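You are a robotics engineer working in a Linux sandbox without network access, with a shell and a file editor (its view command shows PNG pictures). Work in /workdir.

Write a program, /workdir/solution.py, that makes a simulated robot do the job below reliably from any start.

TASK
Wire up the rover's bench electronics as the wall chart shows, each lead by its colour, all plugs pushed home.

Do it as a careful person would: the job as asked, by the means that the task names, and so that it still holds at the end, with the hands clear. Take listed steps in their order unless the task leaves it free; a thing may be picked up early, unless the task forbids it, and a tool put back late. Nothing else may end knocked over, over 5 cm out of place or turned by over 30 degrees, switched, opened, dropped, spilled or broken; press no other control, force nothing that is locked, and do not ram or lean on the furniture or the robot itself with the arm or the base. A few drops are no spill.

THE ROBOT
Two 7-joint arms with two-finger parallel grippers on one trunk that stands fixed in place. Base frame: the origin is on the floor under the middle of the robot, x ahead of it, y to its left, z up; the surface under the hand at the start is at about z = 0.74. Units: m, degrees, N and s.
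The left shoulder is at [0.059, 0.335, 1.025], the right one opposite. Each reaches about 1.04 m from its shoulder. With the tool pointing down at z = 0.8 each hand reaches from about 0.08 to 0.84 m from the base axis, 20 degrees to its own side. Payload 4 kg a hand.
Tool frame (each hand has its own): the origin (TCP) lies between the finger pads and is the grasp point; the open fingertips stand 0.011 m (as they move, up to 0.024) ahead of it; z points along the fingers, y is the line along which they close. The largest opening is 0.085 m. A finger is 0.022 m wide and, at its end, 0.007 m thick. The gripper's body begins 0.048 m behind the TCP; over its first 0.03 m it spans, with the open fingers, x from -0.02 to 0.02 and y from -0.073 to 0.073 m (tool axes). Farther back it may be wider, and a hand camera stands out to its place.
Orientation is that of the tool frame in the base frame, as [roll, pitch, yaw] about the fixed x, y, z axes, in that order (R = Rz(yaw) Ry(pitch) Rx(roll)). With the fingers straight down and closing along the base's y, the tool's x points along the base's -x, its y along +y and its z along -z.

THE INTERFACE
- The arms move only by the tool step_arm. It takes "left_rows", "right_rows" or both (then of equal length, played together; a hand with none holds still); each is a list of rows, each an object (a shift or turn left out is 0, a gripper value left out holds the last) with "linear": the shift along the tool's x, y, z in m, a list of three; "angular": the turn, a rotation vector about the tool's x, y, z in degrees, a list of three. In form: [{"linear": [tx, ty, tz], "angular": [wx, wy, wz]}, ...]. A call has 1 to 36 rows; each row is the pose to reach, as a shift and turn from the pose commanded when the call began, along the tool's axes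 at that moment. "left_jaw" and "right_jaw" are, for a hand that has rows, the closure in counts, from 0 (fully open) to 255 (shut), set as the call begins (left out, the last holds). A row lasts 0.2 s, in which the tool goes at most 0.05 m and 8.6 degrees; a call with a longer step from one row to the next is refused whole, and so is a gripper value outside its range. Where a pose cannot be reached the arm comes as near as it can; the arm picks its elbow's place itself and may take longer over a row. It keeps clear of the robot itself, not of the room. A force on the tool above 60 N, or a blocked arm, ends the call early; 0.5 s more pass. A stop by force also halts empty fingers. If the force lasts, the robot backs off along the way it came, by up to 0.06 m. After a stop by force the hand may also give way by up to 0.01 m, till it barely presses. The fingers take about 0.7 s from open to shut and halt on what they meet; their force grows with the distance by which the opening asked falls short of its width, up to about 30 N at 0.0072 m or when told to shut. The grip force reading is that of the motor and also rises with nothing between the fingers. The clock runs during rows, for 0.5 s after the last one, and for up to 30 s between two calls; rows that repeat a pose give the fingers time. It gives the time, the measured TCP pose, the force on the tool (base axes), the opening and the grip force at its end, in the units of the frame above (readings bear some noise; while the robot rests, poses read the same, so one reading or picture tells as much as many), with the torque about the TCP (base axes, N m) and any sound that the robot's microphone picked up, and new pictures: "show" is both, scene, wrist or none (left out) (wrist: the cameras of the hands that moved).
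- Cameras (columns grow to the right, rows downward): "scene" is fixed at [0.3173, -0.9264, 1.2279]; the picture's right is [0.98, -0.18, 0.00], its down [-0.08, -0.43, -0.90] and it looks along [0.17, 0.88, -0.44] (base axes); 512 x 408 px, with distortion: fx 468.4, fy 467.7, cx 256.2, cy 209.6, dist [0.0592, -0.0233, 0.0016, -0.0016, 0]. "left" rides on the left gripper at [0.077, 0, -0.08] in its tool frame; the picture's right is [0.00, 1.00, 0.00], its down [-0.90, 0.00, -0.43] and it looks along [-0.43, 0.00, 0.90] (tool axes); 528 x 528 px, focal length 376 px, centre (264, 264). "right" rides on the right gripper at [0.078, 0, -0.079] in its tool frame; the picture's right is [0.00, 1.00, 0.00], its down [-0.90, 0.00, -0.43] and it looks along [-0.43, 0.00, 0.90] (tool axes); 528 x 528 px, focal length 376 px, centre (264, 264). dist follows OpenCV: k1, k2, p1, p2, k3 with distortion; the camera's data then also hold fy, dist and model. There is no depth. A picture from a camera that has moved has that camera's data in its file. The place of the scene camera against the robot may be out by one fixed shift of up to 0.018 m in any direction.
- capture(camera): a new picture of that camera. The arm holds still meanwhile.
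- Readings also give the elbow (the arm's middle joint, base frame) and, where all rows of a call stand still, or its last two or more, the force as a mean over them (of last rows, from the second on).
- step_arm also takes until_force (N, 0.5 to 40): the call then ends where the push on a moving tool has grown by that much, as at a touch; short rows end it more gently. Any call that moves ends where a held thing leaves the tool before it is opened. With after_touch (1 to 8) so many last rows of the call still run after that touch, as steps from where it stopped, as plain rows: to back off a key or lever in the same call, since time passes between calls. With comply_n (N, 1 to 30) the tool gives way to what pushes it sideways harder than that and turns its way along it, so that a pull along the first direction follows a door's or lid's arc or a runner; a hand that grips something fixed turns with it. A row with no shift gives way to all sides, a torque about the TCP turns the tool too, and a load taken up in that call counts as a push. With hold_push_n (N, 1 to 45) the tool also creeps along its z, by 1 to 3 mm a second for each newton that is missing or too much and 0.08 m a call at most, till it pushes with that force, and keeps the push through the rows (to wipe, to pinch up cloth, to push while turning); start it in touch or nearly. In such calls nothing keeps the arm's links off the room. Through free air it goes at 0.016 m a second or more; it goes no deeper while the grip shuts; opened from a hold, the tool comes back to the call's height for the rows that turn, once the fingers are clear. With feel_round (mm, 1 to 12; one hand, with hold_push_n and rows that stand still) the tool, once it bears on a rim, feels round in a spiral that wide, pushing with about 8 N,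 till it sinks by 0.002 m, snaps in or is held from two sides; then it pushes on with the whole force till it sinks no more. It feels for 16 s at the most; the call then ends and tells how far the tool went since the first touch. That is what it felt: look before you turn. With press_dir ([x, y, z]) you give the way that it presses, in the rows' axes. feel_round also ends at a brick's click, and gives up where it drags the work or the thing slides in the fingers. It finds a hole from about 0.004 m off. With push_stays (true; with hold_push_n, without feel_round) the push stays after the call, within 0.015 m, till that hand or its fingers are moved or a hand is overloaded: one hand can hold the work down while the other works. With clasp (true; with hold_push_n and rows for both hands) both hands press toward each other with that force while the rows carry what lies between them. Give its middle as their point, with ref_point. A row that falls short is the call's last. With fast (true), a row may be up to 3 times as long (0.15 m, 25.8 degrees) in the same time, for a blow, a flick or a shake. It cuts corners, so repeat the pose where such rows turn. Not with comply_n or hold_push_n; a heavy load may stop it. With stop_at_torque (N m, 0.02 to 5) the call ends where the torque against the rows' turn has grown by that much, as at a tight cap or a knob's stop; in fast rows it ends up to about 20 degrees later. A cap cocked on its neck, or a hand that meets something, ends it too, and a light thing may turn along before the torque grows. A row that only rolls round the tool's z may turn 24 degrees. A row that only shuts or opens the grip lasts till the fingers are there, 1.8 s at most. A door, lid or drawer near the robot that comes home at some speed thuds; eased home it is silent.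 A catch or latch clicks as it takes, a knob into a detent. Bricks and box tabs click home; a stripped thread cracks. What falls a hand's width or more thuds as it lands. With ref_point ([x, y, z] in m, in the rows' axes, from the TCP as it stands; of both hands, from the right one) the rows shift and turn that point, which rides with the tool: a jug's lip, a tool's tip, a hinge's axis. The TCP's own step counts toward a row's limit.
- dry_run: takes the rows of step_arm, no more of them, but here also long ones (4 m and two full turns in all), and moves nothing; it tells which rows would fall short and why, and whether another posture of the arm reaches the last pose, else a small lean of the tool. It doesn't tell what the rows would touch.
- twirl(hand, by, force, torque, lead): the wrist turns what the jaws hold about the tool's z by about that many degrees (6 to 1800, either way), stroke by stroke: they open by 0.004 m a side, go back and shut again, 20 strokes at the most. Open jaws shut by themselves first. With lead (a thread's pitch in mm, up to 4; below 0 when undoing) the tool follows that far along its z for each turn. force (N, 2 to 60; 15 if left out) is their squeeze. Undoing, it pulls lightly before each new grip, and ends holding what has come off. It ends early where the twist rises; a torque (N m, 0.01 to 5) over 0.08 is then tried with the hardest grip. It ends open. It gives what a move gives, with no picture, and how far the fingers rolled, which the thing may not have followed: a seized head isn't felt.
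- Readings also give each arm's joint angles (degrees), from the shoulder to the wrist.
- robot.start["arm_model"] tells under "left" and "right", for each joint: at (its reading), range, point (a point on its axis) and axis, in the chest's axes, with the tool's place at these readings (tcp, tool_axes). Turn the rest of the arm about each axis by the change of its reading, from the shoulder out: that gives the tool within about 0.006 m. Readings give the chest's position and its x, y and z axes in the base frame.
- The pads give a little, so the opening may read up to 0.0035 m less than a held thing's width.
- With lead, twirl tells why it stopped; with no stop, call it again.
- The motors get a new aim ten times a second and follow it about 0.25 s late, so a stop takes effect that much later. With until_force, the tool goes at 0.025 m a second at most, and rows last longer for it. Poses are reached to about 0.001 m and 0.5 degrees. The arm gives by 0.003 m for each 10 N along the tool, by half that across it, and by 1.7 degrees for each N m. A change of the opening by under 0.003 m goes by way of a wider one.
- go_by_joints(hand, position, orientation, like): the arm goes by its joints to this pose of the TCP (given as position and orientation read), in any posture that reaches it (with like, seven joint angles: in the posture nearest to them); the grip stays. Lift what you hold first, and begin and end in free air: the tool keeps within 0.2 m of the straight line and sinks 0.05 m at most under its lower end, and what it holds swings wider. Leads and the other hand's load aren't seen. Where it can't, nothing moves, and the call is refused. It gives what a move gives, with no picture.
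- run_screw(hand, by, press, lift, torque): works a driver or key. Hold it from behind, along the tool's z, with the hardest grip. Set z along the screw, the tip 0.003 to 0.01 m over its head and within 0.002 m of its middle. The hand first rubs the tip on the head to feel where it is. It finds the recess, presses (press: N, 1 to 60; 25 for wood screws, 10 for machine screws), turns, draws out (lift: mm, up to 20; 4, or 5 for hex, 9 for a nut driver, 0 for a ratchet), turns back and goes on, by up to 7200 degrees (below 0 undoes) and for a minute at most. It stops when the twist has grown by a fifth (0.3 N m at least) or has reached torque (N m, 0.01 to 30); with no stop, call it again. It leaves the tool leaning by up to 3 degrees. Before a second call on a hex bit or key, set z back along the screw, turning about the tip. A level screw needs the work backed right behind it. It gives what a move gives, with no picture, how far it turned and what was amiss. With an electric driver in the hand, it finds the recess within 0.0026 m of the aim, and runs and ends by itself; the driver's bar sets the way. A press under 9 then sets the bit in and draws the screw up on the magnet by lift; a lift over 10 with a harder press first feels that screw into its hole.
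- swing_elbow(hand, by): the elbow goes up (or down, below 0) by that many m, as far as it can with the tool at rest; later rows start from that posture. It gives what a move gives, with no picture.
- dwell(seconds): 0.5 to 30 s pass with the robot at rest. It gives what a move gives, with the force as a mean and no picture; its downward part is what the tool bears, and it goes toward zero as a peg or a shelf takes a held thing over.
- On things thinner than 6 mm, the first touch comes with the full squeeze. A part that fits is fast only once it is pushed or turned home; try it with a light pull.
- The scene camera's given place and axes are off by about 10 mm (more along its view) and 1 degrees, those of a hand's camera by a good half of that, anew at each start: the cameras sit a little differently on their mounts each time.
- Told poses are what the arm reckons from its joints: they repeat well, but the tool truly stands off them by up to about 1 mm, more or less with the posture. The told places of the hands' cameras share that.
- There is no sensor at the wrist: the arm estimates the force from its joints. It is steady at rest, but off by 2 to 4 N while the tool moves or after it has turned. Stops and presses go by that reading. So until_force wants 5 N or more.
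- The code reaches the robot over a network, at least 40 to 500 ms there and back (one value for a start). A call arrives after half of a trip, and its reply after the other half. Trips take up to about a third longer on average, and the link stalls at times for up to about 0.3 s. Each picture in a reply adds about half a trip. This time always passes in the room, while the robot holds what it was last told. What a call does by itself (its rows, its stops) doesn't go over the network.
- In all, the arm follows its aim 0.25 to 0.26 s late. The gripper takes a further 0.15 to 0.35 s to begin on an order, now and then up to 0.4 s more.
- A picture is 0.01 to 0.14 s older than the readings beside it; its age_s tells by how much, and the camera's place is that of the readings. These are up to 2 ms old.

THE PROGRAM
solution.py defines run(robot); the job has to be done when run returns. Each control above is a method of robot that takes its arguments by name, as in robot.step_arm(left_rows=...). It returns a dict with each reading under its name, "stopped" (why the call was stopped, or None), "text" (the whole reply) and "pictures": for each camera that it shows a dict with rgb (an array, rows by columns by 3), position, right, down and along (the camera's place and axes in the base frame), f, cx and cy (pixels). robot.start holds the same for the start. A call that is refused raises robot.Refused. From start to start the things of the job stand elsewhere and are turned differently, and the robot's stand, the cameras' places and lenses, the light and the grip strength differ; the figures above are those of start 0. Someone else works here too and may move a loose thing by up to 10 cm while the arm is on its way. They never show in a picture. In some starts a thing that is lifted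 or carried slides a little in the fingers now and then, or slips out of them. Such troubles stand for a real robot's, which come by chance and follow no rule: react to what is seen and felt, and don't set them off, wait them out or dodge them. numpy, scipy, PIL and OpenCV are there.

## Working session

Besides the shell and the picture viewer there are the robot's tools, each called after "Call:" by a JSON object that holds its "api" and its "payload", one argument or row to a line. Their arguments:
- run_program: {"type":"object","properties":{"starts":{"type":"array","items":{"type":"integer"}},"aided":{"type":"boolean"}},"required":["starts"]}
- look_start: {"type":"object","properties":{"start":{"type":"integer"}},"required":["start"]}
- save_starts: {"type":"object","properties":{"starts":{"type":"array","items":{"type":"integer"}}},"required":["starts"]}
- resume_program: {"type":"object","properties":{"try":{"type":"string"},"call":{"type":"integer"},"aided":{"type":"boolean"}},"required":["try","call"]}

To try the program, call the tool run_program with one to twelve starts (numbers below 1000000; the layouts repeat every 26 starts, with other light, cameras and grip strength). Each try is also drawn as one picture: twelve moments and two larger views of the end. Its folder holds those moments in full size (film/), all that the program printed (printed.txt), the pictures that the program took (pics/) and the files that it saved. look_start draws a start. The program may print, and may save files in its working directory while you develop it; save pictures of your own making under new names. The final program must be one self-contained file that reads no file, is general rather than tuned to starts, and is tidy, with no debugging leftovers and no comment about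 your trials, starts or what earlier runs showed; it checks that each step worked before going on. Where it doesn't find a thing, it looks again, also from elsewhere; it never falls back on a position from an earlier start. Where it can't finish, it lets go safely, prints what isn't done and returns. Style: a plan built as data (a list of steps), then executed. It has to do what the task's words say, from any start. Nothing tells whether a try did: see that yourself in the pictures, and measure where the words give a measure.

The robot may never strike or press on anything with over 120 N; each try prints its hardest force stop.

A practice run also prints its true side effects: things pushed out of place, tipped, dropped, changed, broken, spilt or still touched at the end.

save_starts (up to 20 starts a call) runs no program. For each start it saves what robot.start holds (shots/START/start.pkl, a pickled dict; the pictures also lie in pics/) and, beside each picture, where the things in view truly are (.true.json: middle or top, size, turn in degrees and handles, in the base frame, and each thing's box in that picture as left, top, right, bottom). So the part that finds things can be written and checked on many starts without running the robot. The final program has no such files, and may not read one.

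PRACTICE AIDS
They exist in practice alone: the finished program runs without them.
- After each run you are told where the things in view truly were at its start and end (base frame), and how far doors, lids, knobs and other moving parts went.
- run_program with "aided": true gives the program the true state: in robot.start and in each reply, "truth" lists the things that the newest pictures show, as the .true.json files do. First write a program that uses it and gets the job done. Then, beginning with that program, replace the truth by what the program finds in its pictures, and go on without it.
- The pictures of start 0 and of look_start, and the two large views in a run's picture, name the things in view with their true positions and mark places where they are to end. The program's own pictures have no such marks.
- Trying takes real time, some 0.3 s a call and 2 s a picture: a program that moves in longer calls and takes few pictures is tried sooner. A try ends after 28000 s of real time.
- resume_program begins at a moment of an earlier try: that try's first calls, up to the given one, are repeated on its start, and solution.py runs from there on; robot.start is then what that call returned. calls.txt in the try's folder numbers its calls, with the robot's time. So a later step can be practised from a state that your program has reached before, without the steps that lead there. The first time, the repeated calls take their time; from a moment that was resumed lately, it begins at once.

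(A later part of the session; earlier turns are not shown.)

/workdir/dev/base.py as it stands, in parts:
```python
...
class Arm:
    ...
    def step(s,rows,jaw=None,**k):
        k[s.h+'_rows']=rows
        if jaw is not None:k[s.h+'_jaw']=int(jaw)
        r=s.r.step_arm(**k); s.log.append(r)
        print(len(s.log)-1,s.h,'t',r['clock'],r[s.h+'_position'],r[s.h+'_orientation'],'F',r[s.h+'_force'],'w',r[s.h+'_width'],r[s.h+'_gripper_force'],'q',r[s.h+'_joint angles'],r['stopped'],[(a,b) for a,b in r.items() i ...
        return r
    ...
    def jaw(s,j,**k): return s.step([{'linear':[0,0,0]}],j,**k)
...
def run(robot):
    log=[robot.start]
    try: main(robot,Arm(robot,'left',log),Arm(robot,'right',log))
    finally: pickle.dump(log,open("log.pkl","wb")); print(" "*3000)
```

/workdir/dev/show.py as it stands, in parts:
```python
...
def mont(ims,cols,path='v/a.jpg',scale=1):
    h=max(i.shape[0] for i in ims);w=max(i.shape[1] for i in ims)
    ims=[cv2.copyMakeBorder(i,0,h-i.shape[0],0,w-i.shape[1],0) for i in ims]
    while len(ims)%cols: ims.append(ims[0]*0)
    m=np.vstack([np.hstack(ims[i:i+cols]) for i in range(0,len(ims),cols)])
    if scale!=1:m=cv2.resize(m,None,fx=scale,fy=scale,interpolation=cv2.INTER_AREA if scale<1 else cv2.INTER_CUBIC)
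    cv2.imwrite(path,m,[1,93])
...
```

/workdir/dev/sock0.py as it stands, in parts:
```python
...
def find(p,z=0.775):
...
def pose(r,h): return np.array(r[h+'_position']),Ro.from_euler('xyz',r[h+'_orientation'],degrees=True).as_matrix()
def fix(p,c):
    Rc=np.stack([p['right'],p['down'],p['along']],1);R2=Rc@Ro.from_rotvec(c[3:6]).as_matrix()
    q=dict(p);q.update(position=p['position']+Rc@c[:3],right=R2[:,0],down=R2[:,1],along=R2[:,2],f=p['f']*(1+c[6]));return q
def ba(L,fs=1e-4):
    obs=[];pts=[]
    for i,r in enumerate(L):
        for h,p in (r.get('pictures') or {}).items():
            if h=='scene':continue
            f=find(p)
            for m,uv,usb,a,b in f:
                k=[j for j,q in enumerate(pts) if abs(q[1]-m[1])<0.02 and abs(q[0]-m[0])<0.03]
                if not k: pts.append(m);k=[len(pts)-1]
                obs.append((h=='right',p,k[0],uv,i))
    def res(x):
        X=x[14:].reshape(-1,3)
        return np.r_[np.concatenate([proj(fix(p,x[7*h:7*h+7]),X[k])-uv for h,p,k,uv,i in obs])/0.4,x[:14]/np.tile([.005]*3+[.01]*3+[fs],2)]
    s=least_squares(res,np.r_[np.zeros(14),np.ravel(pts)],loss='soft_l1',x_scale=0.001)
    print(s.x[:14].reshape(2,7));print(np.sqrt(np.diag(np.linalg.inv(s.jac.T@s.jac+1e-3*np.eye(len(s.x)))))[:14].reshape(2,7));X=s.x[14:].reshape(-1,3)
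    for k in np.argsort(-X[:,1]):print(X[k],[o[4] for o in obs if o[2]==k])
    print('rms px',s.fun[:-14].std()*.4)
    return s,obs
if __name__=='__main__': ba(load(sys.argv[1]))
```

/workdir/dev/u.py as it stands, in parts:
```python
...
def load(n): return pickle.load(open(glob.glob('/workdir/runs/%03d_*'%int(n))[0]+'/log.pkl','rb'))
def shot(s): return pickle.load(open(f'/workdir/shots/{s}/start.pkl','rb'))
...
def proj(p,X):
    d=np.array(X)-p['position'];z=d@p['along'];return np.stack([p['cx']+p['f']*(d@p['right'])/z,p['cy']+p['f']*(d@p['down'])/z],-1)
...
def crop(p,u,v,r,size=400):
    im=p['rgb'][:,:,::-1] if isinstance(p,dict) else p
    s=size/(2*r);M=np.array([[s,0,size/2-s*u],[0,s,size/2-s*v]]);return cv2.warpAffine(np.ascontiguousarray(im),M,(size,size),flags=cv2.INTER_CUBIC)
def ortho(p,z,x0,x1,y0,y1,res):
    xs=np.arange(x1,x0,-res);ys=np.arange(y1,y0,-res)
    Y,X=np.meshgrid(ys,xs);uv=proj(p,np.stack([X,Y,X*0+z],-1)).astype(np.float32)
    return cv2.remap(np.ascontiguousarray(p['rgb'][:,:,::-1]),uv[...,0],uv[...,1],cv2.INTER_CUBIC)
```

View /workdir/v/a.jpg

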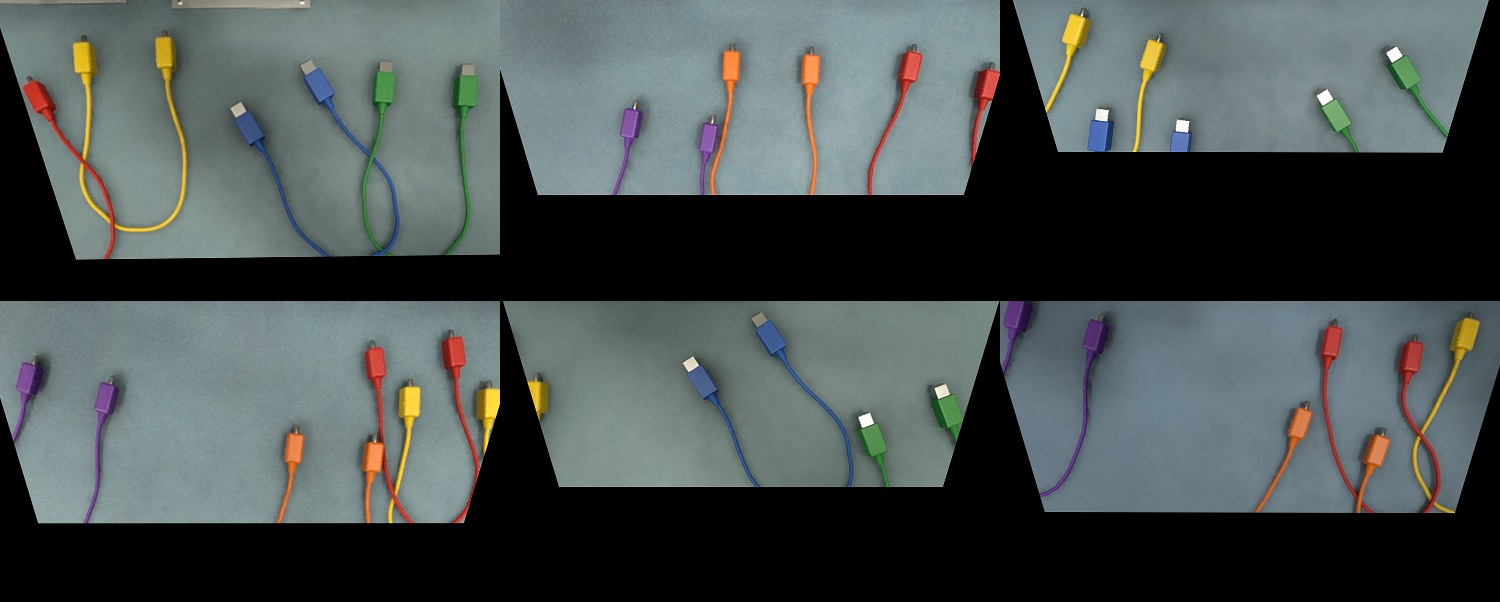

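```bash
cd /workdir; cat > dev/rod.py <<'E'
"""Batch rod model. Poses: tool position/rotation per row; plug A rides in the tool."""
import numpy as np
from scipy.spatial.transform import Rotation as Ro
F=np.float32
def cr(a,b): return np.array([a[1]*b[2]-a[2]*b[1],a[2]*b[0]-a[0]*b[2],a[0]*b[1]-a[1]*b[0]])
def ez(q): w,x,y,z=q;return np.array([2*(x*z+w*y),2*(y*z-w*x),1-2*(x*x+y*y)])
def ex(q): w,x,y,z=q;return np.array([1-2*(y*y+z*z),2*(x*y+w*z),2*(x*z-w*y)])
def tool_rot(yaw,lean,roll=0): return Ro.from_euler('ZYZ',[yaw,180-lean,roll],degrees=True).as_matrix()
N=14;LEN=0.35;l=LEN/N
U=np.load('/workdir/dev/ushape.npy')
def initial(cA,yaw,side):
    """side=+1: A is the left plug. Body 0 = A, last = B; frame z runs from A to B, x is up."""
    s=np.r_[0,np.cumsum(np.linalg.norm(np.diff(U,axis=0),axis=1))];u=np.linspace(0,s[-1],N+1);P=np.c_[np.interp(u,s,U[:,0]),np.interp(u,s,U[:,1])]
    d=np.diff(P,axis=0);an=np.unwrap(np.arctan2(d[:,1],d[:,0])%(2*np.pi))-np.pi-np.radians(3.5);an=(an+np.pi-an[::-1])/2
    an=np.radians(yaw)+np.pi+side*np.r_[0,an,np.pi];T=np.c_[np.cos(an),np.sin(an),0*an];L=np.r_[.05,[l]*N,.05]
    X=np.array(cA)+np.cumsum(T*L[:,None],0)-T*L[:,None]/2-T[0]*.025
    R0=Ro.from_matrix(np.array([[0,0,1],[0,-1,0],[1,0,0]],float))
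    q=(Ro.from_rotvec(np.c_[0*an,0*an,an])*R0).as_quat()[:,[3,0,1,2]]
    for i in range(1,len(q)):
        if q[i]@q[i-1]<0:q[i]*=-1
    return X,q
def simulate(cases,par,dt=6e-4,row=0.2):
    """cases: dict(cA,yaw,side,poses,xs,boxh,mB); par: arrays EI,GJ,mB,mu,muc,damp."""
    B=len(cases);n=max(len(c['poses']) for c in cases)+6
    x=np.zeros((3,N+2,B),F);q=np.zeros((4,N+2,B),F);PA=np.zeros((n+3,3,B),F);QA=np.zeros((n+3,4,B),F);HS=np.zeros((n+3,3,len(HAND),B),F)
    for b,c in enumerate(cases):
        X,Q=initial(c['cA'],c['yaw'],c['side']);x[...,b]=X.T;q[...,b]=Q.T
        ps=[c['poses'][0]]*3+c['poses']+[c['poses'][-1]]*(n-len(c['poses']));P=np.array([p for p,R in ps]);R=np.array([R for p,R in ps]);D=R@R[0].T
        PA[...,b]=P+D@(X[0]-P[0]);qq=(Ro.from_matrix(D)*Ro.from_quat(Q[0][[1,2,3,0]])).as_quat()[:,[3,0,1,2]];pr=Q[0]
        for i in range(len(qq)):
            if qq[i]@pr<0:qq[i]*=-1
            pr=qq[i]
        QA[...,b]=qq;HS[...,b]=P[:,:,None]+R@HAND[:,:3].T
    g=lambda k:np.broadcast_to(np.asarray(par[k],F),(B,))
    m=np.full((N+2,B),0.025*l,F);m[-1]=g('mB')*np.array([c.get('mB',1) for c in cases]);I=m*F(l*l/3);I[-1]=m[-1]*1.3e-4
    hl=np.r_[.025,[l/2]*N,.025].astype(F)[:,None];k=F(0.025*l/dt**2*0.42);kb=g('EI')/F(l);kt=kb*g('GJ');cd=np.minimum(kb*g('damp'),I[1]/dt*0.3).astype(F)
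    xs=np.array([c['xs'] for c in cases],F);top=np.array([c.get('top',.778) for c in cases],F)
    CP=np.array([[a*.006,b*.006,z] for a in(-1,1) for b in(-1,1) for z in(-.011,.0135)]+[[0,0,.023],[0,0,-.024]],F)
    mu=np.r_[np.tile(g('muc'),(N,1)),np.tile(g('mu'),(len(CP),1))];kc=F(k*0.3);HR=(HAND[:,3].astype(F)+F(.002))[:,None,None]
    v=np.zeros_like(x);w=np.zeros_like(x);ft=np.zeros((3,N+len(CP),B),F);prev=None;sub=int(row/dt);out=[];dt=F(dt);gp=None
    for r in range(n+2):
        for s in range(sub):
            u=F((s+1)/sub);x[:,0]=PA[r]*(1-u)+PA[r+1]*u;q[:,0]=QA[r]*(1-u)+QA[r+1]*u
            q/=np.sqrt((q*q).sum(0));t=ez(q);h=t*hl
            gap=x[:,1:]-h[:,1:]-x[:,:-1]-h[:,:-1]
            f=k*(gap if gp is None else gap+F(.15)*(gap-gp));gp=gap
            rv=2*(q[0,:-1]*q[1:,1:]-q[0,1:]*q[1:,:-1]+cr(q[1:,:-1],q[1:,1:]));tb=(t[:,1:]+t[:,:-1])*F(.5)
            M=kb*rv+((kt-kb)*(rv*tb).sum(0))*tb+cd*(w[:,1:]-w[:,:-1])
            Fo=np.zeros_like(x);Fs=np.zeros_like(x);Fo[:,:-1]=f;Fs[:,:-1]=f;Fo[:,1:]-=f;Fs[:,1:]+=f
            T=cr(h,Fs);T[:,:-1]+=M;T[:,1:]-=M
            a=ex(q[:,-1]);bb=cr(t[:,-1],a);off=a[:,None]*CP[:,:1]+bb[:,None]*CP[:,1:2]+t[:,-1:]*CP[:,2:]
            P=np.concatenate([x[:,1:-1],x[:,-1:]+off],1);dP=P*0 if prev is None else P-prev;prev=P
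            if s%6==0:
                pen=F(.742)-P[2];nr=np.zeros_like(P);nr[2]=1
                e=P[0]-xs;dx=np.maximum(abs(e)-F(.028),0)*np.sign(e);dz=np.maximum(P[2]-top+F(.007),0);dd=np.hypot(dx,dz)+F(1e-6);p2=F(.009)-dd;kk=p2>pen
                nr=np.where(kk,np.array([dx/dd,0*dx,dz/dd]),nr);pen=np.maximum(pen,p2)
                p2=e-F(.092);nr=np.where(p2>pen,np.array([-1,0,0],F)[:,None,None],nr);pen=np.maximum(pen,p2);lev=pen+(P*nr).sum(0)
                H=HS[r]*(1-u)+HS[r+1]*u;d=P[:,None,:N]-H[:,:,None];dn=np.sqrt((d*d).sum(0));fh=(d*(np.maximum(HR-dn,0)/dn)).sum(1)*F(12)
            pen=lev-(P*nr).sum(0);vn=(dP*nr).sum(0);fn=np.maximum(kc*(pen-vn*(pen>0)),0)
            ft-=kc*F(.6)*dP;ft-=(ft*nr).sum(0)*nr;ft*=np.minimum(1,mu*fn/(np.sqrt((ft*ft).sum(0))+F(1e-9)))
            fc=fn*nr+ft;Fo[:,1:-1]+=fc[:,:N]+fh;Fo[:,-1]+=fc[:,N:].sum(1);T[:,-1]+=cr(off,fc[:,N:]).sum(1)
            v+=Fo*(dt/m);v[2]-=F(9.81)*dt;w+=T*(dt/I);v*=1-4*dt;w*=1-8*dt;v[:,0]=0;w[:,0]=0
            x+=v*dt;hw=w*(dt/2);q0=-(hw*q[1:]).sum(0);q[1:]+=q[0]*hw+cr(hw,q[1:]);q[0]+=q0
        if r>=1: out.append((x.copy(),ez(q[:,-1]),ex(q[:,-1])))
    return out
HAND=np.array([[0,0,-.085,.04],[0,0,-.13,.042],[0,0,-.18,.046],[0,.035,-.06,.025],[0,-.035,-.06,.025],[0,.018,-.025,.017],[0,-.018,-.025,.017],[.085,0,-.097,.022],[.055,0,-.11,.016],[-.043,0,-.1,.018]])
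def dense(ps,v=0.03,w=7.5):
    out=[ps[0]];idx=[0]
    for (p0,R0),(p1,R1) in zip(ps,ps[1:]):
        a=Ro.from_matrix(R0.T@R1).as_rotvec();n=int(max(1,np.ceil(np.linalg.norm(p1-p0)/v),np.ceil(np.degrees(np.linalg.norm(a))/w)))
        out+=[(p0+(p1-p0)*i/n,R0@Ro.from_rotvec(a*i/n).as_matrix()) for i in range(1,n+1)];idx.append(len(out)-1)
    return out,idx
E
cat > dev/rodfit.py <<'E'
from rod import *
import pickle,time,sys
from multiprocessing import Pool
np.set_printoptions(precision=3,suppress=True,linewidth=200)
def case(c,yaw,side,sock,sgn,mode,res,bx=.47,mB=1):
    c=np.array(c+[.748]);sock=np.array(sock);lean=20;d=np.array([np.cos(np.radians(yaw)),np.sin(np.radians(yaw)),0]);front=c+d*0.0155
    R=tool_rot(yaw,lean,0); l=np.radians(lean)
    p=front-d*(0.0235*np.sin(l)+0.011*np.cos(l)+0.005); p[2]=0.7415+0.0235*np.cos(l)+0.011*np.sin(l)
    R2=tool_rot(0,90-lean,180); goal=sock-R2@R.T@(c+d*.025-p);a=p+[0,0,0.08];b=goal+[-0.03,0,0.04];U=np.linspace(0,1,13)[1:]
    rot=lambda u:tool_rot(yaw*(1-u),lean+(90-2*lean)*u,-180*sgn*u)
    if mode=='low': mid=[(a+(b-a)*u,rot(u)) for u in U]
    else:
        b0=np.array([bx,a[1]+0.06*sgn,0.92]);mid=[(a+(b0-a)*u,rot(u)) for u in U]+[(b,R2)]
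    ps,_=dense([(p,R),(a,R)]+mid+[(goal-[0,0,.009],R2)],w=10)
    return dict(cA=c,yaw=yaw,side=side,poses=ps,xs=.635,res=res,mB=mB)
r=([.441,.007],30,1);y=([.518,-.107],4,1);b=([.493,-.337],31,-1);r0=[.635,.072,.786];r1=[.635,-.021,.776];y0=[.635,-.126,.776];y1=[.635,-.207,.776];b0=[.635,-.311,.776]
C=[case(*r,r0,1,'low',[.565,-.117,-61]),case(*y,y0,1,'low',[.568,-.2,125]),case(*r,r0,-1,'low',[.51,.001,-102]),case(*y,y0,-1,'low',[.532,-.173,-145]),case(*r,r1,-1,'low',[.495,-.051,-158]),case(*y,y1,-1,'low',[.533,-.194,-130]),case(*r,r1,1,'low',[.464,-.078,137]),case(*r,r0,1,'front',[.567,-.13,-59]),case(*y,y0,1,'front',[.559,-.35,-75]),case(*b,b0,1,'low',[.478,-.208,115],mB=1.2),case(*b,b0,-1,'front',[.493,-.167,106],.58,1.2)]
names=['EI','GJ','mB','mu','muc','damp']
def ev(P):
    o=simulate(C*len(P),{k:np.repeat(P[:,i],len(C)) for i,k in enumerate(names)})[-1]
    return np.c_[o[0][:2,-1].T,np.degrees(np.arctan2(o[1][1],o[1][0])),np.degrees(np.arcsin(o[1][2].clip(-1,1))),o[2][2],o[0][2].max(0)].reshape(len(P),len(C),6)
if __name__=='__main__':
    rng=np.random.default_rng(0);mean=np.log([2.2e-4,.8,.007,.6,.6,.03]);sd=np.array([.5,.5,.5,.35,.4,.8]);T=np.array([c['res'] for c in C])
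    with Pool(2) as pool:
      for it in range(5):
        t=time.time();P=np.exp(mean+sd*rng.normal(size=(60,6)));o=np.concatenate(pool.map(ev,np.split(P,2)))
        e=np.minimum(np.linalg.norm(o[...,:2]-T[:,:2],axis=2)/.04,2)+np.minimum(abs((o[...,2]-T[:,2]+180)%360-180)/40,2);e=np.nan_to_num(e.mean(1),nan=9);k=np.argsort(e)[:10]
        mean=np.log(P[k]).mean(0);sd=np.log(P[k]).std(0)*1.1+.02;print(time.time()-t,e[k[[0,4,9]]],P[k[0]]*[1e4,1,1e3,1,1,1],np.exp(mean)*[1e4,1,1e3,1,1,1],sd,flush=True)
    print(np.c_[T,o[k[0]]])
E
OMP_NUM_THREADS=1 timeout 570 ./py dev/rodfit.py 2>&1 | grep -v Warn
```

```text
5.7982189655303955 [2.131 2.145 2.19 ] [2.194 1.174 5.159 0.562 0.34  0.015] [2.141 0.937 6.226 0.607 0.492 0.026] [0.137 0.701 0.435 0.534 0.305 0.827]
5.716039657592773 [1.946 2.082 2.126] [1.759 4.138 3.473 0.992 0.349 0.068] [2.148 1.343 6.563 0.673 0.411 0.018] [0.143 0.614 0.409 0.4   0.473 1.166]
6.012985944747925 [1.952 2.045 2.099] [1.813 1.838 4.229 0.589 0.516 0.121] [2.108 1.751 6.726 0.611 0.316 0.024] [0.12  0.8   0.42  0.334 0.508 0.914]
5.788292169570923 [2.007 2.093 2.11 ] [1.852 2.012 6.529 0.729 0.424 0.034] [2.1   2.351 6.349 0.609 0.323 0.046] [0.166 0.801 0.421 0.296 0.316 1.355]
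5.48096227645874 [2.033 2.079 2.109] [1.883 1.957 4.817 0.567 0.439 0.008] [2.023 3.547 5.293 0.625 0.394 0.022] [0.088 1.11  0.408 0.215 0.285 1.064]
[[   0.565   -0.117  -61.       0.5     -0.105  -55.285    0.567   -0.09     0.871]
 [   0.568   -0.2    125.       0.524   -0.216  122.423    0.32     1.       0.855]
 [   0.51     0.001 -102.       0.492   -0.083  -89.423    5.808    0.318    0.846]
 [   0.532   -0.173 -145.       0.522   -0.206  -78.259    5.176    0.996    0.848]
 [   0.495   -0.051 -158.       0.482   -0.086  -95.147    5.582    0.99     0.846]
 [   0.533   -0.194 -130.       0.516   -0.209 -110.355    5.284    0.996    0.85 ]
 [   0.464   -0.078  137.       0.496   -0.089  130.555    4.97     0.996    0.853]
 [   0.567   -0.13   -59.       0.504   -0.089  -46.153    0.431   -0.017    0.871]
 [   0.559   -0.35   -75.       0.529   -0.225  -16.913   -0.2      0.015    0.875]
 [   0.478   -0.208  115.       0.445   -0.254  109.266    6.291    0.812    0.845]
 [   0.493   -0.167  106.       0.431   -0.218  134.748   -0.319   -1.       0.903]]
```

```bash
cd /workdir; sed -i 's/dt\*\*2\*0.42/dt**2*0.3/; s/dt=6e-4/dt=4e-4/; s/I\[1\]\/dt\*0.3/I[1]\/dt*0.2/; s/v\*=1-4\*dt;w\*=1-8\*dt/v*=1-1*dt;w*=1-2*dt/' dev/rod.py; sed -i 's/mean=np.log(\[2.2e-4,.8,.007,.6,.6,.03\]);sd=np.array(\[.5,.5,.5,.35,.4,.8\])/mean=np.log([1.5e-4,1,.005,.5,.5,.03]);sd=np.array([.7,.5,.7,.5,.5,.8])/; s/size=(60,6)/size=(120,6)/; s/range(5)/range(7)/; s/e\[k\[\[0,4,9\]\]\]/(e>8).sum(),e[k[[0,4,9]]]/' dev/rodfit.py; OMP_NUM_THREADS=1 timeout 570 ./py dev/rodfit.py 2>&1 | grep -v Warn
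```

```text
15.201974630355835 0 [2.063 2.119 2.183] [ 2.573  0.971 10.607  0.303  0.339  0.083] [1.945 1.196 6.999 0.552 0.475 0.046] [0.267 0.634 0.74  0.502 0.404 0.527]
14.052162885665894 0 [1.951 2.056 2.114] [1.656 2.19  3.578 0.851 0.469 0.05 ] [1.827 1.507 5.529 0.674 0.419 0.053] [0.207 0.745 0.399 0.317 0.262 0.608]
15.70566177368164 0 [1.929 1.948 1.964] [1.701 3.795 4.864 0.838 0.408 0.054] [1.686 3.502 3.674 0.829 0.448 0.045] [0.075 0.547 0.271 0.255 0.315 0.43 ]
14.103096723556519 0 [1.913 1.928 1.935] [1.458 3.032 2.907 0.719 0.436 0.049] [1.621 5.827 3.781 0.838 0.421 0.051] [0.09  0.565 0.282 0.133 0.289 0.518]
13.825784683227539 0 [1.815 1.845 1.918] [ 1.485 19.805  2.449  0.94   0.496  0.045] [1.497 7.664 3.168 0.918 0.384 0.058] [0.065 0.579 0.272 0.145 0.338 0.462]
14.134762525558472 0 [1.824 1.842 1.902] [1.425 7.29  3.106 0.82  0.402 0.107] [1.47  8.287 2.885 0.944 0.425 0.072] [0.047 0.563 0.246 0.151 0.22  0.551]
13.959513187408447 0 [1.814 1.837 1.842] [ 1.427 17.161  2.63   0.981  0.415  0.048] [ 1.488 10.018  2.874  1.058  0.44   0.067] [0.045 0.477 0.234 0.119 0.116 0.376]
[[   0.565   -0.117  -61.       0.497   -0.101  -61.034   12.032   -0.741    0.863]
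 [   0.568   -0.2    125.       0.521   -0.218  125.145    0.227    0.989    0.853]
 [   0.51     0.001 -102.       0.49    -0.083  -88.399    7.619    0.48     0.845]
 [   0.532   -0.173 -145.       0.526   -0.203  -72.814    6.677    0.865    0.842]
 [   0.495   -0.051 -158.       0.483   -0.084  -97.852    6.513    0.907    0.841]
 [   0.533   -0.194 -130.       0.514   -0.207 -111.667    7.064    0.967    0.848]
 [   0.464   -0.078  137.       0.493   -0.093  132.826    7.912    0.989    0.853]
 [   0.567   -0.13   -59.       0.497   -0.101  -58.966   11.917   -0.762    0.863]
 [   0.559   -0.35   -75.       0.514   -0.24   -79.444    7.399    0.675    0.842]
 [   0.478   -0.208  115.       0.445   -0.257  114.288    6.69     0.811    0.841]
 [   0.493   -0.167  106.       0.415   -0.259  114.591    6.154    0.405    0.839]]
```

```bash
cd /workdir; ./py - <<'E'
s=open('dev/rod.py').read()
s=s.replace("    v=np.zeros_like(x);w=","    k0=2*(q[0,:-1]*q[1:,1:]-q[0,1:]*q[1:,:-1]+cr(q[1:,:-1],q[1:,1:]))[2];k0=k0*np.minimum(g('rest'),1)\n    v=np.zeros_like(x);w=")
s=s.replace("            M=kb*rv+","            e1=ex(q);rv-=(e1[:,1:]+e1[:,:-1])*(k0*F(.5))\n            M=kb*rv+")
open('dev/rod.py','w').write(s)
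s=open('dev/rodfit.py').read()
s=s.replace("'damp']","'damp','rest']").replace("mean=np.log([1.5e-4,1,.005,.5,.5,.03]);sd=np.array([.7,.5,.7,.5,.5,.8])","mean=np.log([2.5e-4,1,.005,.3,.3,.04,.4]);sd=np.array([.7,.6,.8,.8,.8,1,.8])")
open('dev/rodfit.py','w').write(s)
E
OMP_NUM_THREADS=1 timeout 570 ./py dev/rodfit.py 2>&1 | grep -v Warn | tail -15
```

```text
Traceback (most recent call last):
  File "/workdir/dev/rodfit.py", line 26, in <module>
    t=time.time();P=np.exp(mean+sd*rng.normal(size=(120,6)));o=np.concatenate(pool.map(ev,np.split(P,2)))
                                ~~^~~~~~~~~~~~~~~~~~~~~~~~~
ValueError: operands could not be broadcast together with shapes (7,) (120,6) 
```

```bash
cd /workdir; sed -i 's/size=(120,6)/size=(120,7)/; s/\[1e4,1,1e3,1,1,1\]/[1e4,1,1e3,1,1,1,1]/g' dev/rodfit.py; OMP_NUM_THREADS=1 timeout 570 ./py dev/rodfit.py 2>&1 | grep -v Warn | tail -16
```

```text
15.483737707138062 0 [1.659 1.712 1.753] [ 2.653  1.378 12.212  0.175  0.103  0.064  1.455] [2.292 2.032 8.471 0.321 0.409 0.03  1.845] [0.285 0.782 1.143 0.56  0.849 0.737 0.504]
15.481219291687012 0 [1.662 1.757 1.801] [2.371 1.626 8.482 0.235 0.593 0.017 1.953] [ 2.251  1.655 10.228  0.307  0.442  0.029  1.833] [0.213 0.413 0.651 0.371 0.647 0.754 0.343]
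15.035071849822998 0 [1.685 1.706 1.735] [2.616 1.106 9.603 0.251 0.326 0.032 3.081] [2.133 1.714 8.924 0.26  0.398 0.031 1.933] [0.223 0.456 0.468 0.351 0.354 0.764 0.396]
15.284099578857422 0 [1.649 1.695 1.757] [1.91  1.532 6.611 0.223 0.493 0.073 2.325] [ 1.976  2.156 11.391  0.206  0.479  0.032  1.58 ] [0.179 0.263 0.318 0.272 0.305 0.621 0.378]
14.328893423080444 0 [1.601 1.667 1.675] [ 1.904  2.665 30.605  0.104  0.437  0.031  1.6  ] [ 1.994  2.151 13.929  0.152  0.509  0.044  1.641] [0.087 0.278 0.427 0.259 0.217 0.715 0.399]
[[   0.565   -0.117  -61.       0.578   -0.106  -42.994   -0.079    1.       0.838]
 [   0.568   -0.2    125.       0.577   -0.232  -24.975   -0.213    1.       0.825]
 [   0.51     0.001 -102.       0.514    0.001 -125.502    0.013    0.013    0.858]
 [   0.532   -0.173 -145.       0.52    -0.189 -126.864    0.008    0.01     0.853]
 [   0.495   -0.051 -158.       0.483   -0.072 -138.033   -0.022    0.014    0.851]
 [   0.533   -0.194 -130.       0.508   -0.205 -136.654   -0.038    0.021    0.866]
 [   0.464   -0.078  137.       0.537   -0.044  143.564   -1.011    1.       0.824]
 [   0.567   -0.13   -59.       0.545   -0.113  -58.208   -0.107    1.       0.836]
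 [   0.559   -0.35   -75.       0.541   -0.244  -51.553   -0.192    1.       0.828]
 [   0.478   -0.208  115.       0.455   -0.262  133.573    0.312    1.       0.849]
 [   0.493   -0.167  106.       0.428   -0.24   143.146   -0.088    0.024    0.849]]
```

```bash
cd /workdir; cat > /tmp/a.py <<'E'
from sock0 import *
ims=[]
for wb in (0,1):
  can=np.full((330,1080,3),255,np.uint8);T=[]
  for s in list(range(26))+[26,52,78,104,130]:
    d=shot(s)
    for h in ('left','right'):
        p=d['pictures'][h];im=cv2.GaussianBlur(p['rgb'].astype(np.float32),(0,0),.8);t=np.median(im[:200].reshape(-1,3),0);T.append([t[0]/t[1],t[2]/t[1],t[1]])
        if wb:im=im/t*[108,124,126]
        hsv=cv2.cvtColor(im.astype(np.float32),cv2.COLOR_RGB2HSV);f=find(p)
        if not f:continue
        xs=np.median([m[0] for m,*_ in f]);vb=int(proj(p,[xs-.065,p['position'][1],.74])[1])
        m=cv2.erode((hsv[...,1]>.3).astype(np.uint8),np.ones((5,5)))>0
        for sl,box in ((slice(0,vb),0),(slice(vb,vb+110),1)):
            H=hsv[sl][m[sl]&(hsv[sl][...,2]>45)];C=p['rgb'][sl][m[sl]&(hsv[sl][...,2]>45)]
            for k in np.random.permutation(len(H))[:(120 if box else 400)]:can[min(329,int((1.05-H[k,1])*300)),int((H[k,0]+30)%360*3)]=0 if box else C[k][::-1]
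        H=hsv[:vb].reshape(-1,3)
        for k in np.random.permutation(len(H))[:300]:can[min(329,int((1.05-H[k,1])*300)),int((H[k,0]+30)%360*3)]=150
  for a in range(0,330,30):cv2.putText(can,str(a),((a+30)*3,327),0,.4,(0,0,0));can[::4,(a+30)*3]=200
  can[15::60,::4]=200
  ims.append(can)
print(np.percentile(T,[0,10,50,90,100],axis=0))
mont(ims,1)
E
./py /tmp/a.py
```

```text
[[  0.7777   0.9314  94.2682]
 [  0.831    0.9661 121.6311]
 [  0.8807   1.0139 140.6945]
 [  0.9274   1.0588 165.7402]
 [  1.0088   1.1134 177.5737]]
```

View /workdir/v/a.jpg

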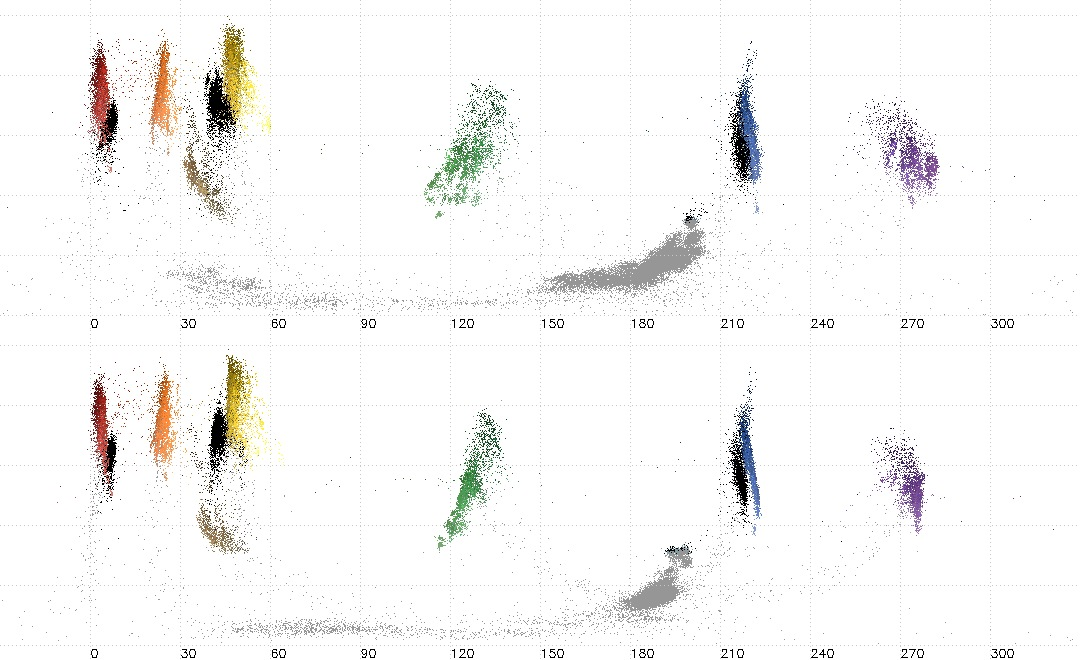

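```bash
cd /workdir; cat > dev/fing0.py <<'E'
from sock0 import *
def corners(rgbs):
    g=np.max([cv2.GaussianBlur(cv2.cvtColor(r,cv2.COLOR_RGB2GRAY),(0,0),.5) for r in rgbs],0).astype(float);out=[]
    for side in(-1,1):
        h=(g if side<0 else g[:,::-1])[:,:240]
        lab,_=ndi.label(ndi.binary_opening(h<0.45*np.median(g[250:450,200:330]),np.ones((3,3))));m=lab==np.bincount(lab[400:][lab[400:]>0]).argmax()
        top=np.argmax(m.any(1));inner=239-np.argmax(m[:,::-1],1)
        def edge(pr):
            lo,hi=pr[:2].mean(),pr[-2:].mean();return np.clip((hi-pr)/(hi-lo),0,1).sum()-.5
        ln=[np.polyfit(r,[inner[v]-3+edge(h[v,inner[v]-3:inner[v]+5]) for v in r],1) for r in(range(top+12,top+42),range(top+72,top+120))]
        u0=inner[top+6];vs=[]
        for u in range(u0-16,u0-5):
            t=np.argmax(m[:,u]);vs.append(t+3-edge(h[t+3:t-5:-1,u]))
        for v in(np.median(vs),(ln[1][1]-ln[0][1])/(ln[0][0]-ln[1][0])):
            u=np.polyval(ln[0],v);out.append([u if side<0 else 527-u,v])
    return np.array(out),g
if __name__=='__main__':
    L=load(4);ims=[]
    for h,c in(('left',[-0.0024,-0.005,0.0005,0.0013,-0.0048,-0.0073,0]),('right',[-0.0006,0.0093,0.0021,-0.0175,0.0053,-0.0082,0])):
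        uv,g=corners([r['pictures'][h]['rgb'] for r in L if h in(r.get('pictures') or {})]);print(uv.ravel())
        p0,R=pose(L[0],h);X=np.array([[x,s*.04265,.011] for s in(-1,1) for x in(.011,-.011)])@R.T+p0;P=L[0]['pictures'][h]
        s=least_squares(lambda t:(proj(fix(P,np.r_[t,c[3:]]),X)-uv).ravel(),np.zeros(3));print(s.x,s.fun)
        ims.append(crop(cv2.cvtColor(g.astype(np.uint8),8),*uv[0]+[0,40],80,300))
        q=fix(L[0 if h=='right' else 1]['pictures'][h],np.r_[s.x,c[3:]]);y=-.25 if h=='right' else .2
        o=ortho(q,.777,.56,.71,y-.25,y+.25,.0005);o[10::20,::5]=255;o[::5,::100]=255;ims[-1]=np.hstack([ims[-1],o[:300,:1000]])
    mont(ims,1)
E
./py dev/fing0.py
```

```text
[139.6884 358.9174 147.442  406.6688 425.1212 361.1077 414.182  409.1699]
[-0.0055 -0.0073 -0.0012] [-0.0524 -3.289   1.4279  3.1879  0.2906 -2.7584 -1.6819  3.366 ]
[120.0535 309.0179 129.9527 361.2375 413.5587 311.7918 401.8871 363.3802]
[-0.0012  0.0079  0.0016] [ 0.1409 -3.0894  1.3517  3.4979 -0.0875 -3.3192 -1.4153  3.4843]
```

View /workdir/v/a.jpg

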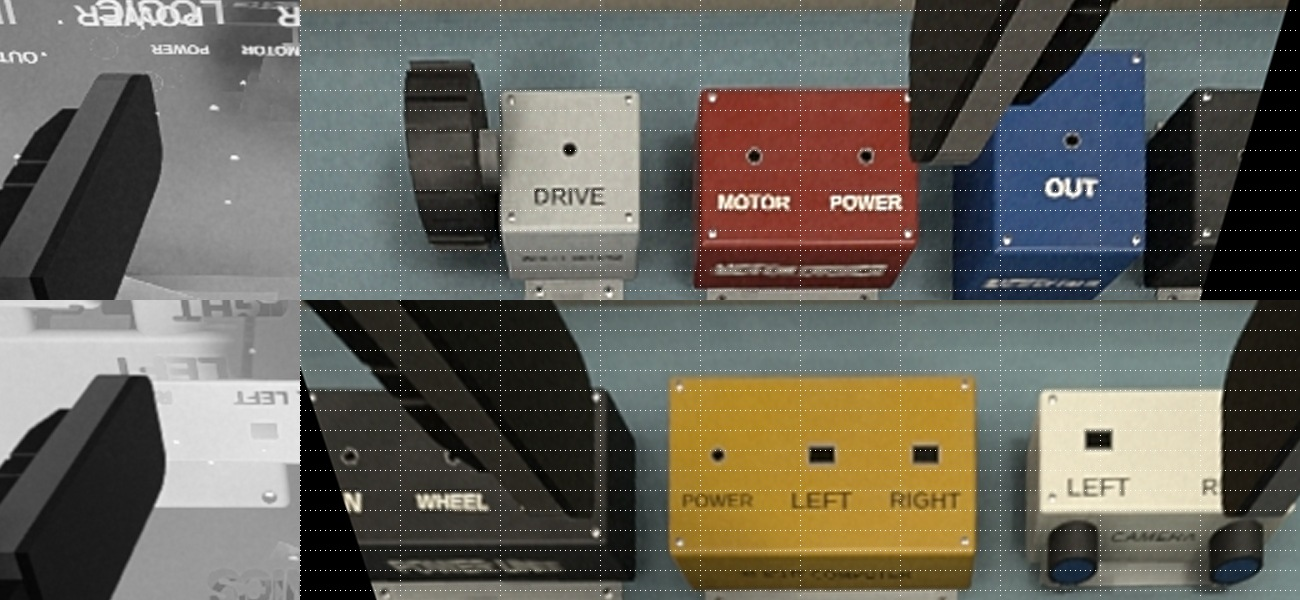

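```bash
cd /workdir; mkdir -p src; cat > src/p0_head.py <<'E'
"""Wire up the rover's bench electronics as the wall chart shows.

The hand cameras are calibrated on the sockets and the fingers, the chart is read, and the
leads are plugged in one by one, the uppermost first. The plugs lie flat and the sockets face
up, so each plug is gripped at a slant, turned upright in the air and pressed in till it snaps.

A pose is (position, rotation matrix) in the base frame. A plug's frame lies in the middle of
its body's front face, with z toward the metal tip and y across the faces that get gripped.
"""
from collections import Counter
from dataclasses import dataclass, replace
from functools import cached_property
from itertools import permutations, product

import cv2
import numpy as np
from scipy import ndimage
from scipy.optimize import least_squares
from scipy.spatial.transform import Rotation

X, Y, Z = np.eye(3)
SIDE = {"left": 1, "right": -1}

# The bench. Distances along x count from the row of sockets.
TABLE_Z = 0.74
TABLE_RGB = np.array([108.0, 124.0, 126.0])
SOCKET_Z = TABLE_Z + 0.038  # first guess, until the sockets are triangulated
TO_WALL, TO_EDGE = 0.09, 0.32
UNIT_FRONT, UNIT_BACK, UNIT_SIDE = 0.051, 0.042, 0.036
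WHEEL_REACH, WHEEL_HEIGHT = 0.085, 0.085
ARCH_Z = 0.965  # plugged-in leads stay below this height

# The hand: where the nearly shut fingertips end, and half their width.
FINGER_TIP, FINGER_HALF = 0.0235, 0.011
MAX_OPENING = 0.0853
# The open pads as the hand camera sees them: x of the far edge, (x, z) of the near corner.
PAD_EDGE_X, PAD_CORNER = -0.011, (0.011, 0.0095)

# Lead colours: lowest and highest hue in degrees, least saturation.
COLOURS = {
    "red": (-14, 13, 0.48),
    "orange": (14, 34, 0.50),
    "yellow": (40, 70, 0.52),
    "green": (100, 155, 0.30),
    "blue": (209, 235, 0.36),
    "purple": (250, 300, 0.30),
}
GOLD_HUE = 44.5  # a gold housing lies below this hue, a yellow lead above it


@dataclass(frozen=True)
class Shape:
    """Measures of a plug's body, with the length of its tip and its strain relief."""
    width: float
    height: float
    length: float
    rounding: float
    tip: float
    boot: float = 0.012


BARREL = Shape(0.016, 0.016, 0.028, 0.003, 0.0095)
USB = Shape(0.018, 0.015, 0.030, 0.0015, 0.011)


class Setback(Exception):
    """A step did not work out; the robot looks again and retries."""


# ---------------------------------------------------------------- geometry

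def turned(vector):
    return Rotation.from_rotvec(vector).as_matrix()


def turn_of(matrix):
    return Rotation.from_matrix(matrix).as_rotvec()


def about(axis, degrees):
    return turned(np.radians(degrees) * axis)


def unit(vector):
    return vector / np.linalg.norm(vector, axis=-1, keepdims=True)


def heading(vector):
    return np.degrees(np.arctan2(vector[1], vector[0]))


def wrapped(degrees):
    return (degrees + 180) % 360 - 180


def tool_rotation(yaw=0, lean=0, roll=0):
    """Fingers pointing down, raised by lean toward the heading yaw, rolled about themselves."""
    return Rotation.from_euler("ZYZ", [yaw, 180 - lean, roll], degrees=True).as_matrix()


def lying(yaw, dip=0, roll=0):
    """Rotation of a plug that points to the heading yaw; with no dip or roll its x is down."""
    return Rotation.from_euler("ZYZ", [yaw, 90 + dip, roll], degrees=True).as_matrix()


def subdivided(poses, shift, turn):
    """Poses after the first, filled in so that no step exceeds shift (m) or turn (degrees)."""
    steps = []
    for (p0, r0), (p1, r1) in zip(poses, poses[1:]):
        spin = turn_of(r0.T @ r1)
        count = max(1, np.linalg.norm(p1 - p0) / shift, np.degrees(np.linalg.norm(spin)) / turn)
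        for part in np.linspace(0, 1, int(np.ceil(count)) + 1)[1:]:
            steps.append((p0 + part * (p1 - p0), r0 @ turned(part * spin)))
    return steps


def box_distance(points, low, high):
    beyond = np.maximum(low - points, points - high)
    return np.linalg.norm(np.maximum(beyond, 0), axis=-1) + np.minimum(beyond.max(-1), 0)


E
cat > src/p1_view.py <<'E'
# ---------------------------------------------------------------- pictures

def sample(image, pixels):
    return ndimage.map_coordinates(image, [pixels[..., 1], pixels[..., 0]], output=float,
                                   order=1, mode="nearest")


def grown(mask, radius):
    disc = cv2.getStructuringElement(cv2.MORPH_ELLIPSE, (2 * radius + 1,) * 2)
    return cv2.dilate(mask.astype(np.uint8), disc) > 0


class View:
    """A hand camera's picture, with the error of its mount and its colour cast taken out."""

    def __init__(self, picture, mount=np.zeros(6), gains=np.ones(3)):
        told = np.column_stack([picture["right"], picture["down"], picture["along"]])
        self.origin = picture["position"] + told @ mount[:3]
        self.axes = told @ turned(mount[3:])
        self.focal, self.centre = picture["f"], np.array([picture["cx"], picture["cy"]])
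        self.rgb, self.gains = picture["rgb"], gains

    def project(self, points):
        local = (points - self.origin) @ self.axes
        return self.centre + self.focal * local[..., :2] / np.maximum(local[..., 2:], 0.005)

    def scale(self, points):
        """Pixels a metre at these points."""
        return self.focal / np.maximum((points - self.origin) @ self.axes[:, 2], 0.005)

    def rays(self, pixels):
        return (pixels - self.centre) / self.focal @ self.axes[:, :2].T + self.axes[:, 2]

    def on_level(self, pixels, z):
        rays = self.rays(pixels)
        return self.origin + rays * (z - self.origin[2]) / np.minimum(rays[..., 2:], -0.01)

    def shows(self, pixels, margin=3):
        size = np.array(self.rgb.shape[1::-1])
        return ((pixels >= margin) & (pixels < size - margin)).all(-1)

    def hull(self, points):
        """Mask of the convex body that the points span."""
        mask = np.zeros(self.rgb.shape[:2], np.uint8)
        outline = cv2.convexHull(self.project(points).round().astype(np.int32))
        return cv2.fillConvexPoly(mask, outline, 1) > 0

    @cached_property
    def grey(self):
        return cv2.GaussianBlur(self.rgb.astype(np.float32).mean(2), (0, 0), 0.6)

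    @cached_property
    def hsv(self):
        smooth = cv2.GaussianBlur((self.rgb * self.gains).astype(np.float32), (0, 0), 0.7)
        return cv2.split(cv2.cvtColor(smooth, cv2.COLOR_RGB2HSV))

    def mask(self, colour):
        low, high, least = COLOURS[colour]
        hue, saturation, value = self.hsv
        return ((hue - low) % 360 < high - low) & (saturation > least) & (saturation * value > 14)


def sight_sockets(view):
    """Dark holes with a light rim in a plain surface, as (pixel, shape of the plug that fits)."""
    angles = np.linspace(0, 2 * np.pi, 32, endpoint=False)
    spokes = np.column_stack([np.cos(angles), np.sin(angles), 0 * angles])
    radii = {BARREL: np.full(32, 0.003),
             USB: 1 / np.maximum(abs(spokes[:, 0]) / 0.0043, abs(spokes[:, 1]) / 0.0064)}

    def ring(middle, radius):
        return sample(view.grey, view.project(middle + spokes * radius[..., None]))

    found = []
    for level in (14, 19, 25, 33, 43, 55, 70, 90):
        dark = (view.grey < level).astype(np.uint8)
        for contour in cv2.findContours(dark, cv2.RETR_LIST, cv2.CHAIN_APPROX_NONE)[0]:
            if not 5 <= len(contour) <= 200:
                continue
            outline = view.on_level(contour[:, 0], SOCKET_Z)
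            middle, (depth, width, _) = outline.mean(0), np.ptp(outline, axis=0)
            if not (0.002 < depth < 0.012 and 0.002 < width < 0.016):
                continue
            if any(np.linalg.norm(middle - other) < 0.005 for other, _ in found):
                continue
            shape = USB if width > 0.009 else BARREL
            radius = radii[shape]
            hole = ring(middle, 0.4 * radius)
            rim = ring(middle, radius + [[0], [0.0005], [0.001]]).max(0)
            around = ring(middle, radius + [[0.003], [0.0045], [0.006]])
            contrast = np.median(rim) - hole.mean()
            if (contrast < 15 or rim.min() - hole.max() < 0.4 * contrast
                    or around.std() > 0.12 * contrast or hole.mean() > 0.85 * around.mean()
                    or not view.shows(view.project(middle + 0.009 * spokes)).all()):
                continue
            offsets = np.linspace(-0.002, 0.001, 61)
            for _ in range(3):
                profiles = ring(middle, radius + offsets[:, None])
                edges = offsets[np.argmax(profiles > (profiles.max(0) + hole.mean()) / 2, 0)]
                middle = middle + 1.8 * (spokes * edges[:, None]).mean(0)
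            found.append((middle, shape))
    return [(view.project(middle), shape) for middle, shape in found]


def sight_pads(views):
    """For each open finger: pixels along its pad's far edge, and the row of its near corner."""
    brightest = np.max([view.grey for view in views], 0)
    limit = 0.45 * np.median(brightest[250:450, 200:330])

    def dark_length(profile):
        dark, light = profile[:2].mean(), profile[-2:].mean()
        return np.clip((light - profile) / max(light - dark, 1), 0, 1).sum() - 0.5

    pads = {}
    for side in (-1, 1):
        half = brightest[:, ::-side][:, :250]
        labels, _ = ndimage.label(ndimage.binary_opening(half[:, :240] < limit, np.ones((3, 3))))
        finger = labels == 1 + np.bincount(labels[400:].ravel())[1:].argmax()
        top, inner = np.argmax(finger.any(1)), 239 - np.argmax(finger[:, ::-1], 1)
        edge = np.array([(inner[v] - 3 + dark_length(half[v, inner[v] - 3:inner[v] + 5]), v)
                         for v in range(top + 72, min(top + 120, len(half)), 4)])
        if side > 0:
            edge[:, 0] = brightest.shape[1] - 1 - edge[:, 0]
        upper = np.argmax(finger, 0)
        corner = np.median([upper[u] + 3 - dark_length(half[upper[u] + 3:upper[u] - 5:-1, u])
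                            for u in range(inner[top + 6] - 16, inner[top + 6] - 5)])
        pads[side] = edge, corner
    return pads


def pad_errors(view, tool, pads):
    """Pixels by which the pads are seen off where the view expects them."""
    position, rotation = tool
    errors = []
    for side, (edge, corner) in pads.items():
        y = side * MAX_OPENING / 2
        marks = np.array([[PAD_EDGE_X, y, 0], [PAD_EDGE_X, y, -0.02],
                          [PAD_CORNER[0], y + side * 0.003, PAD_CORNER[1]]])
        near, far, tip = view.project(position + marks @ rotation.T)
        along = unit(far - near)
        errors += [np.median((edge - near) @ [along[1], -along[0]]), tip[1] - corner]
    return errors


def sight_wiring(view):
    """Colours of the lines that leave the chart's terminals, from left to right."""
    names = list(COLOURS)
    labels = sum((index + 1) * view.mask(name) for index, name in enumerate(names))
    if view.axes[1, 0] > 0:
        labels = labels[:, ::-1]
    votes = Counter()
    for row in labels:
        runs = np.split(row, np.flatnonzero(np.diff(row)) + 1)
        lines = tuple(names[run[0] - 1] for run in runs if run[0] and 2 <= len(run) <= 14)
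        if set(Counter(lines).values()) == {2}:
            votes[lines] += 1
    steady = [lines for lines, count in votes.items() if count >= 5]
    return max(steady, key=lambda lines: (len(lines), votes[lines]), default=())


def lies_over(view, upper, lower):
    """How many pixels of one lead interrupt the other lead's cable on the bench."""
    labels, count = ndimage.label(lower, np.ones((3, 3)))
    pieces = [labels == k for k in range(1, count + 1) if (labels == k).sum() > 25]
    touched = sum(grown(piece, 7).astype(int) for piece in pieces if (grown(piece, 3) & upper).any())
    return int(((touched >= 2) & upper).sum())


E
cat > dev/e5.py <<'E'
def both(L,R,pl,Rl,pr,Rr):
    k={};ps={}
    for A,p,Q in((L,pl,Rl),(R,pr,Rr)):
        p0,R0=A.pose();ps[A.h]=R0.T@(np.array(p)-p0),Ro.from_matrix(R0.T@Q).as_rotvec(degrees=True)
    n=int(max(max(np.ceil(np.linalg.norm(d)/.045),np.ceil(np.linalg.norm(a)/8)) for d,a in ps.values()))
    rows={h:[{'linear':list(d*min(i,n)/n),'angular':list(a*min(i,n)/n)} for i in range(1,n+2)] for h,(d,a) in ps.items()}
    L.step(rows['left'],right_rows=rows['right'],show='wrist')
def main(robot,L,R):
    xs=np.median([View(p).on_level(uv,SOCKET_Z)[0] for h,p in robot.start['pictures'].items() if h!='scene' for uv,_ in sight_sockets(View(p))]);print(xs)
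    for a,b in((.12,-.36),(.36,-.12)):both(L,R,[xs-.25,a,1.06],tool_rot(0,0),[xs-.25,b,1.06],tool_rot(0,0))
    for a in(.36,.24,.12,0):both(L,R,[xs-.06,a,.9],tool_rot(0,15),[xs-.06,a-.38,.9],tool_rot(0,15))
    for yaw,lean,roll,dx,z in((0,45,0,.13,.85),(0,30,45,.09,.88),(0,35,90,.09,.87),(0,40,135,.08,.87),(0,45,180,.07,.85),(0,65,180,.08,.86)):
        both(L,R,[xs-dx,.17,z],tool_rot(yaw,lean,-roll),[xs-dx,-.19,z],tool_rot(yaw,lean,roll))
    both(L,R,[.5,.3,1.05],tool_rot(0,20,-90),[.5,-.15,1.05],tool_rot(0,20,90))
    both(L,R,[.4,.42,1.1],tool_rot(0,0),[xs-.22,-.03,1.15],tool_rot(0,45))
    for rows in([{'linear':[0,0,.05]}],[{'linear':[0,0,.05]},{'linear':[0,0,.9]},{'linear':[0,0,.05],'angular':[0,0,-170]}]):print('#',robot.dry_run(right_rows=rows))
    for j in (100,160,180,200):L.jaw(j)
    print(' '*3000)
E
cat src/p0_head.py src/p1_view.py dev/base.py dev/e5.py > solution.py
```

```text
(no output)
```

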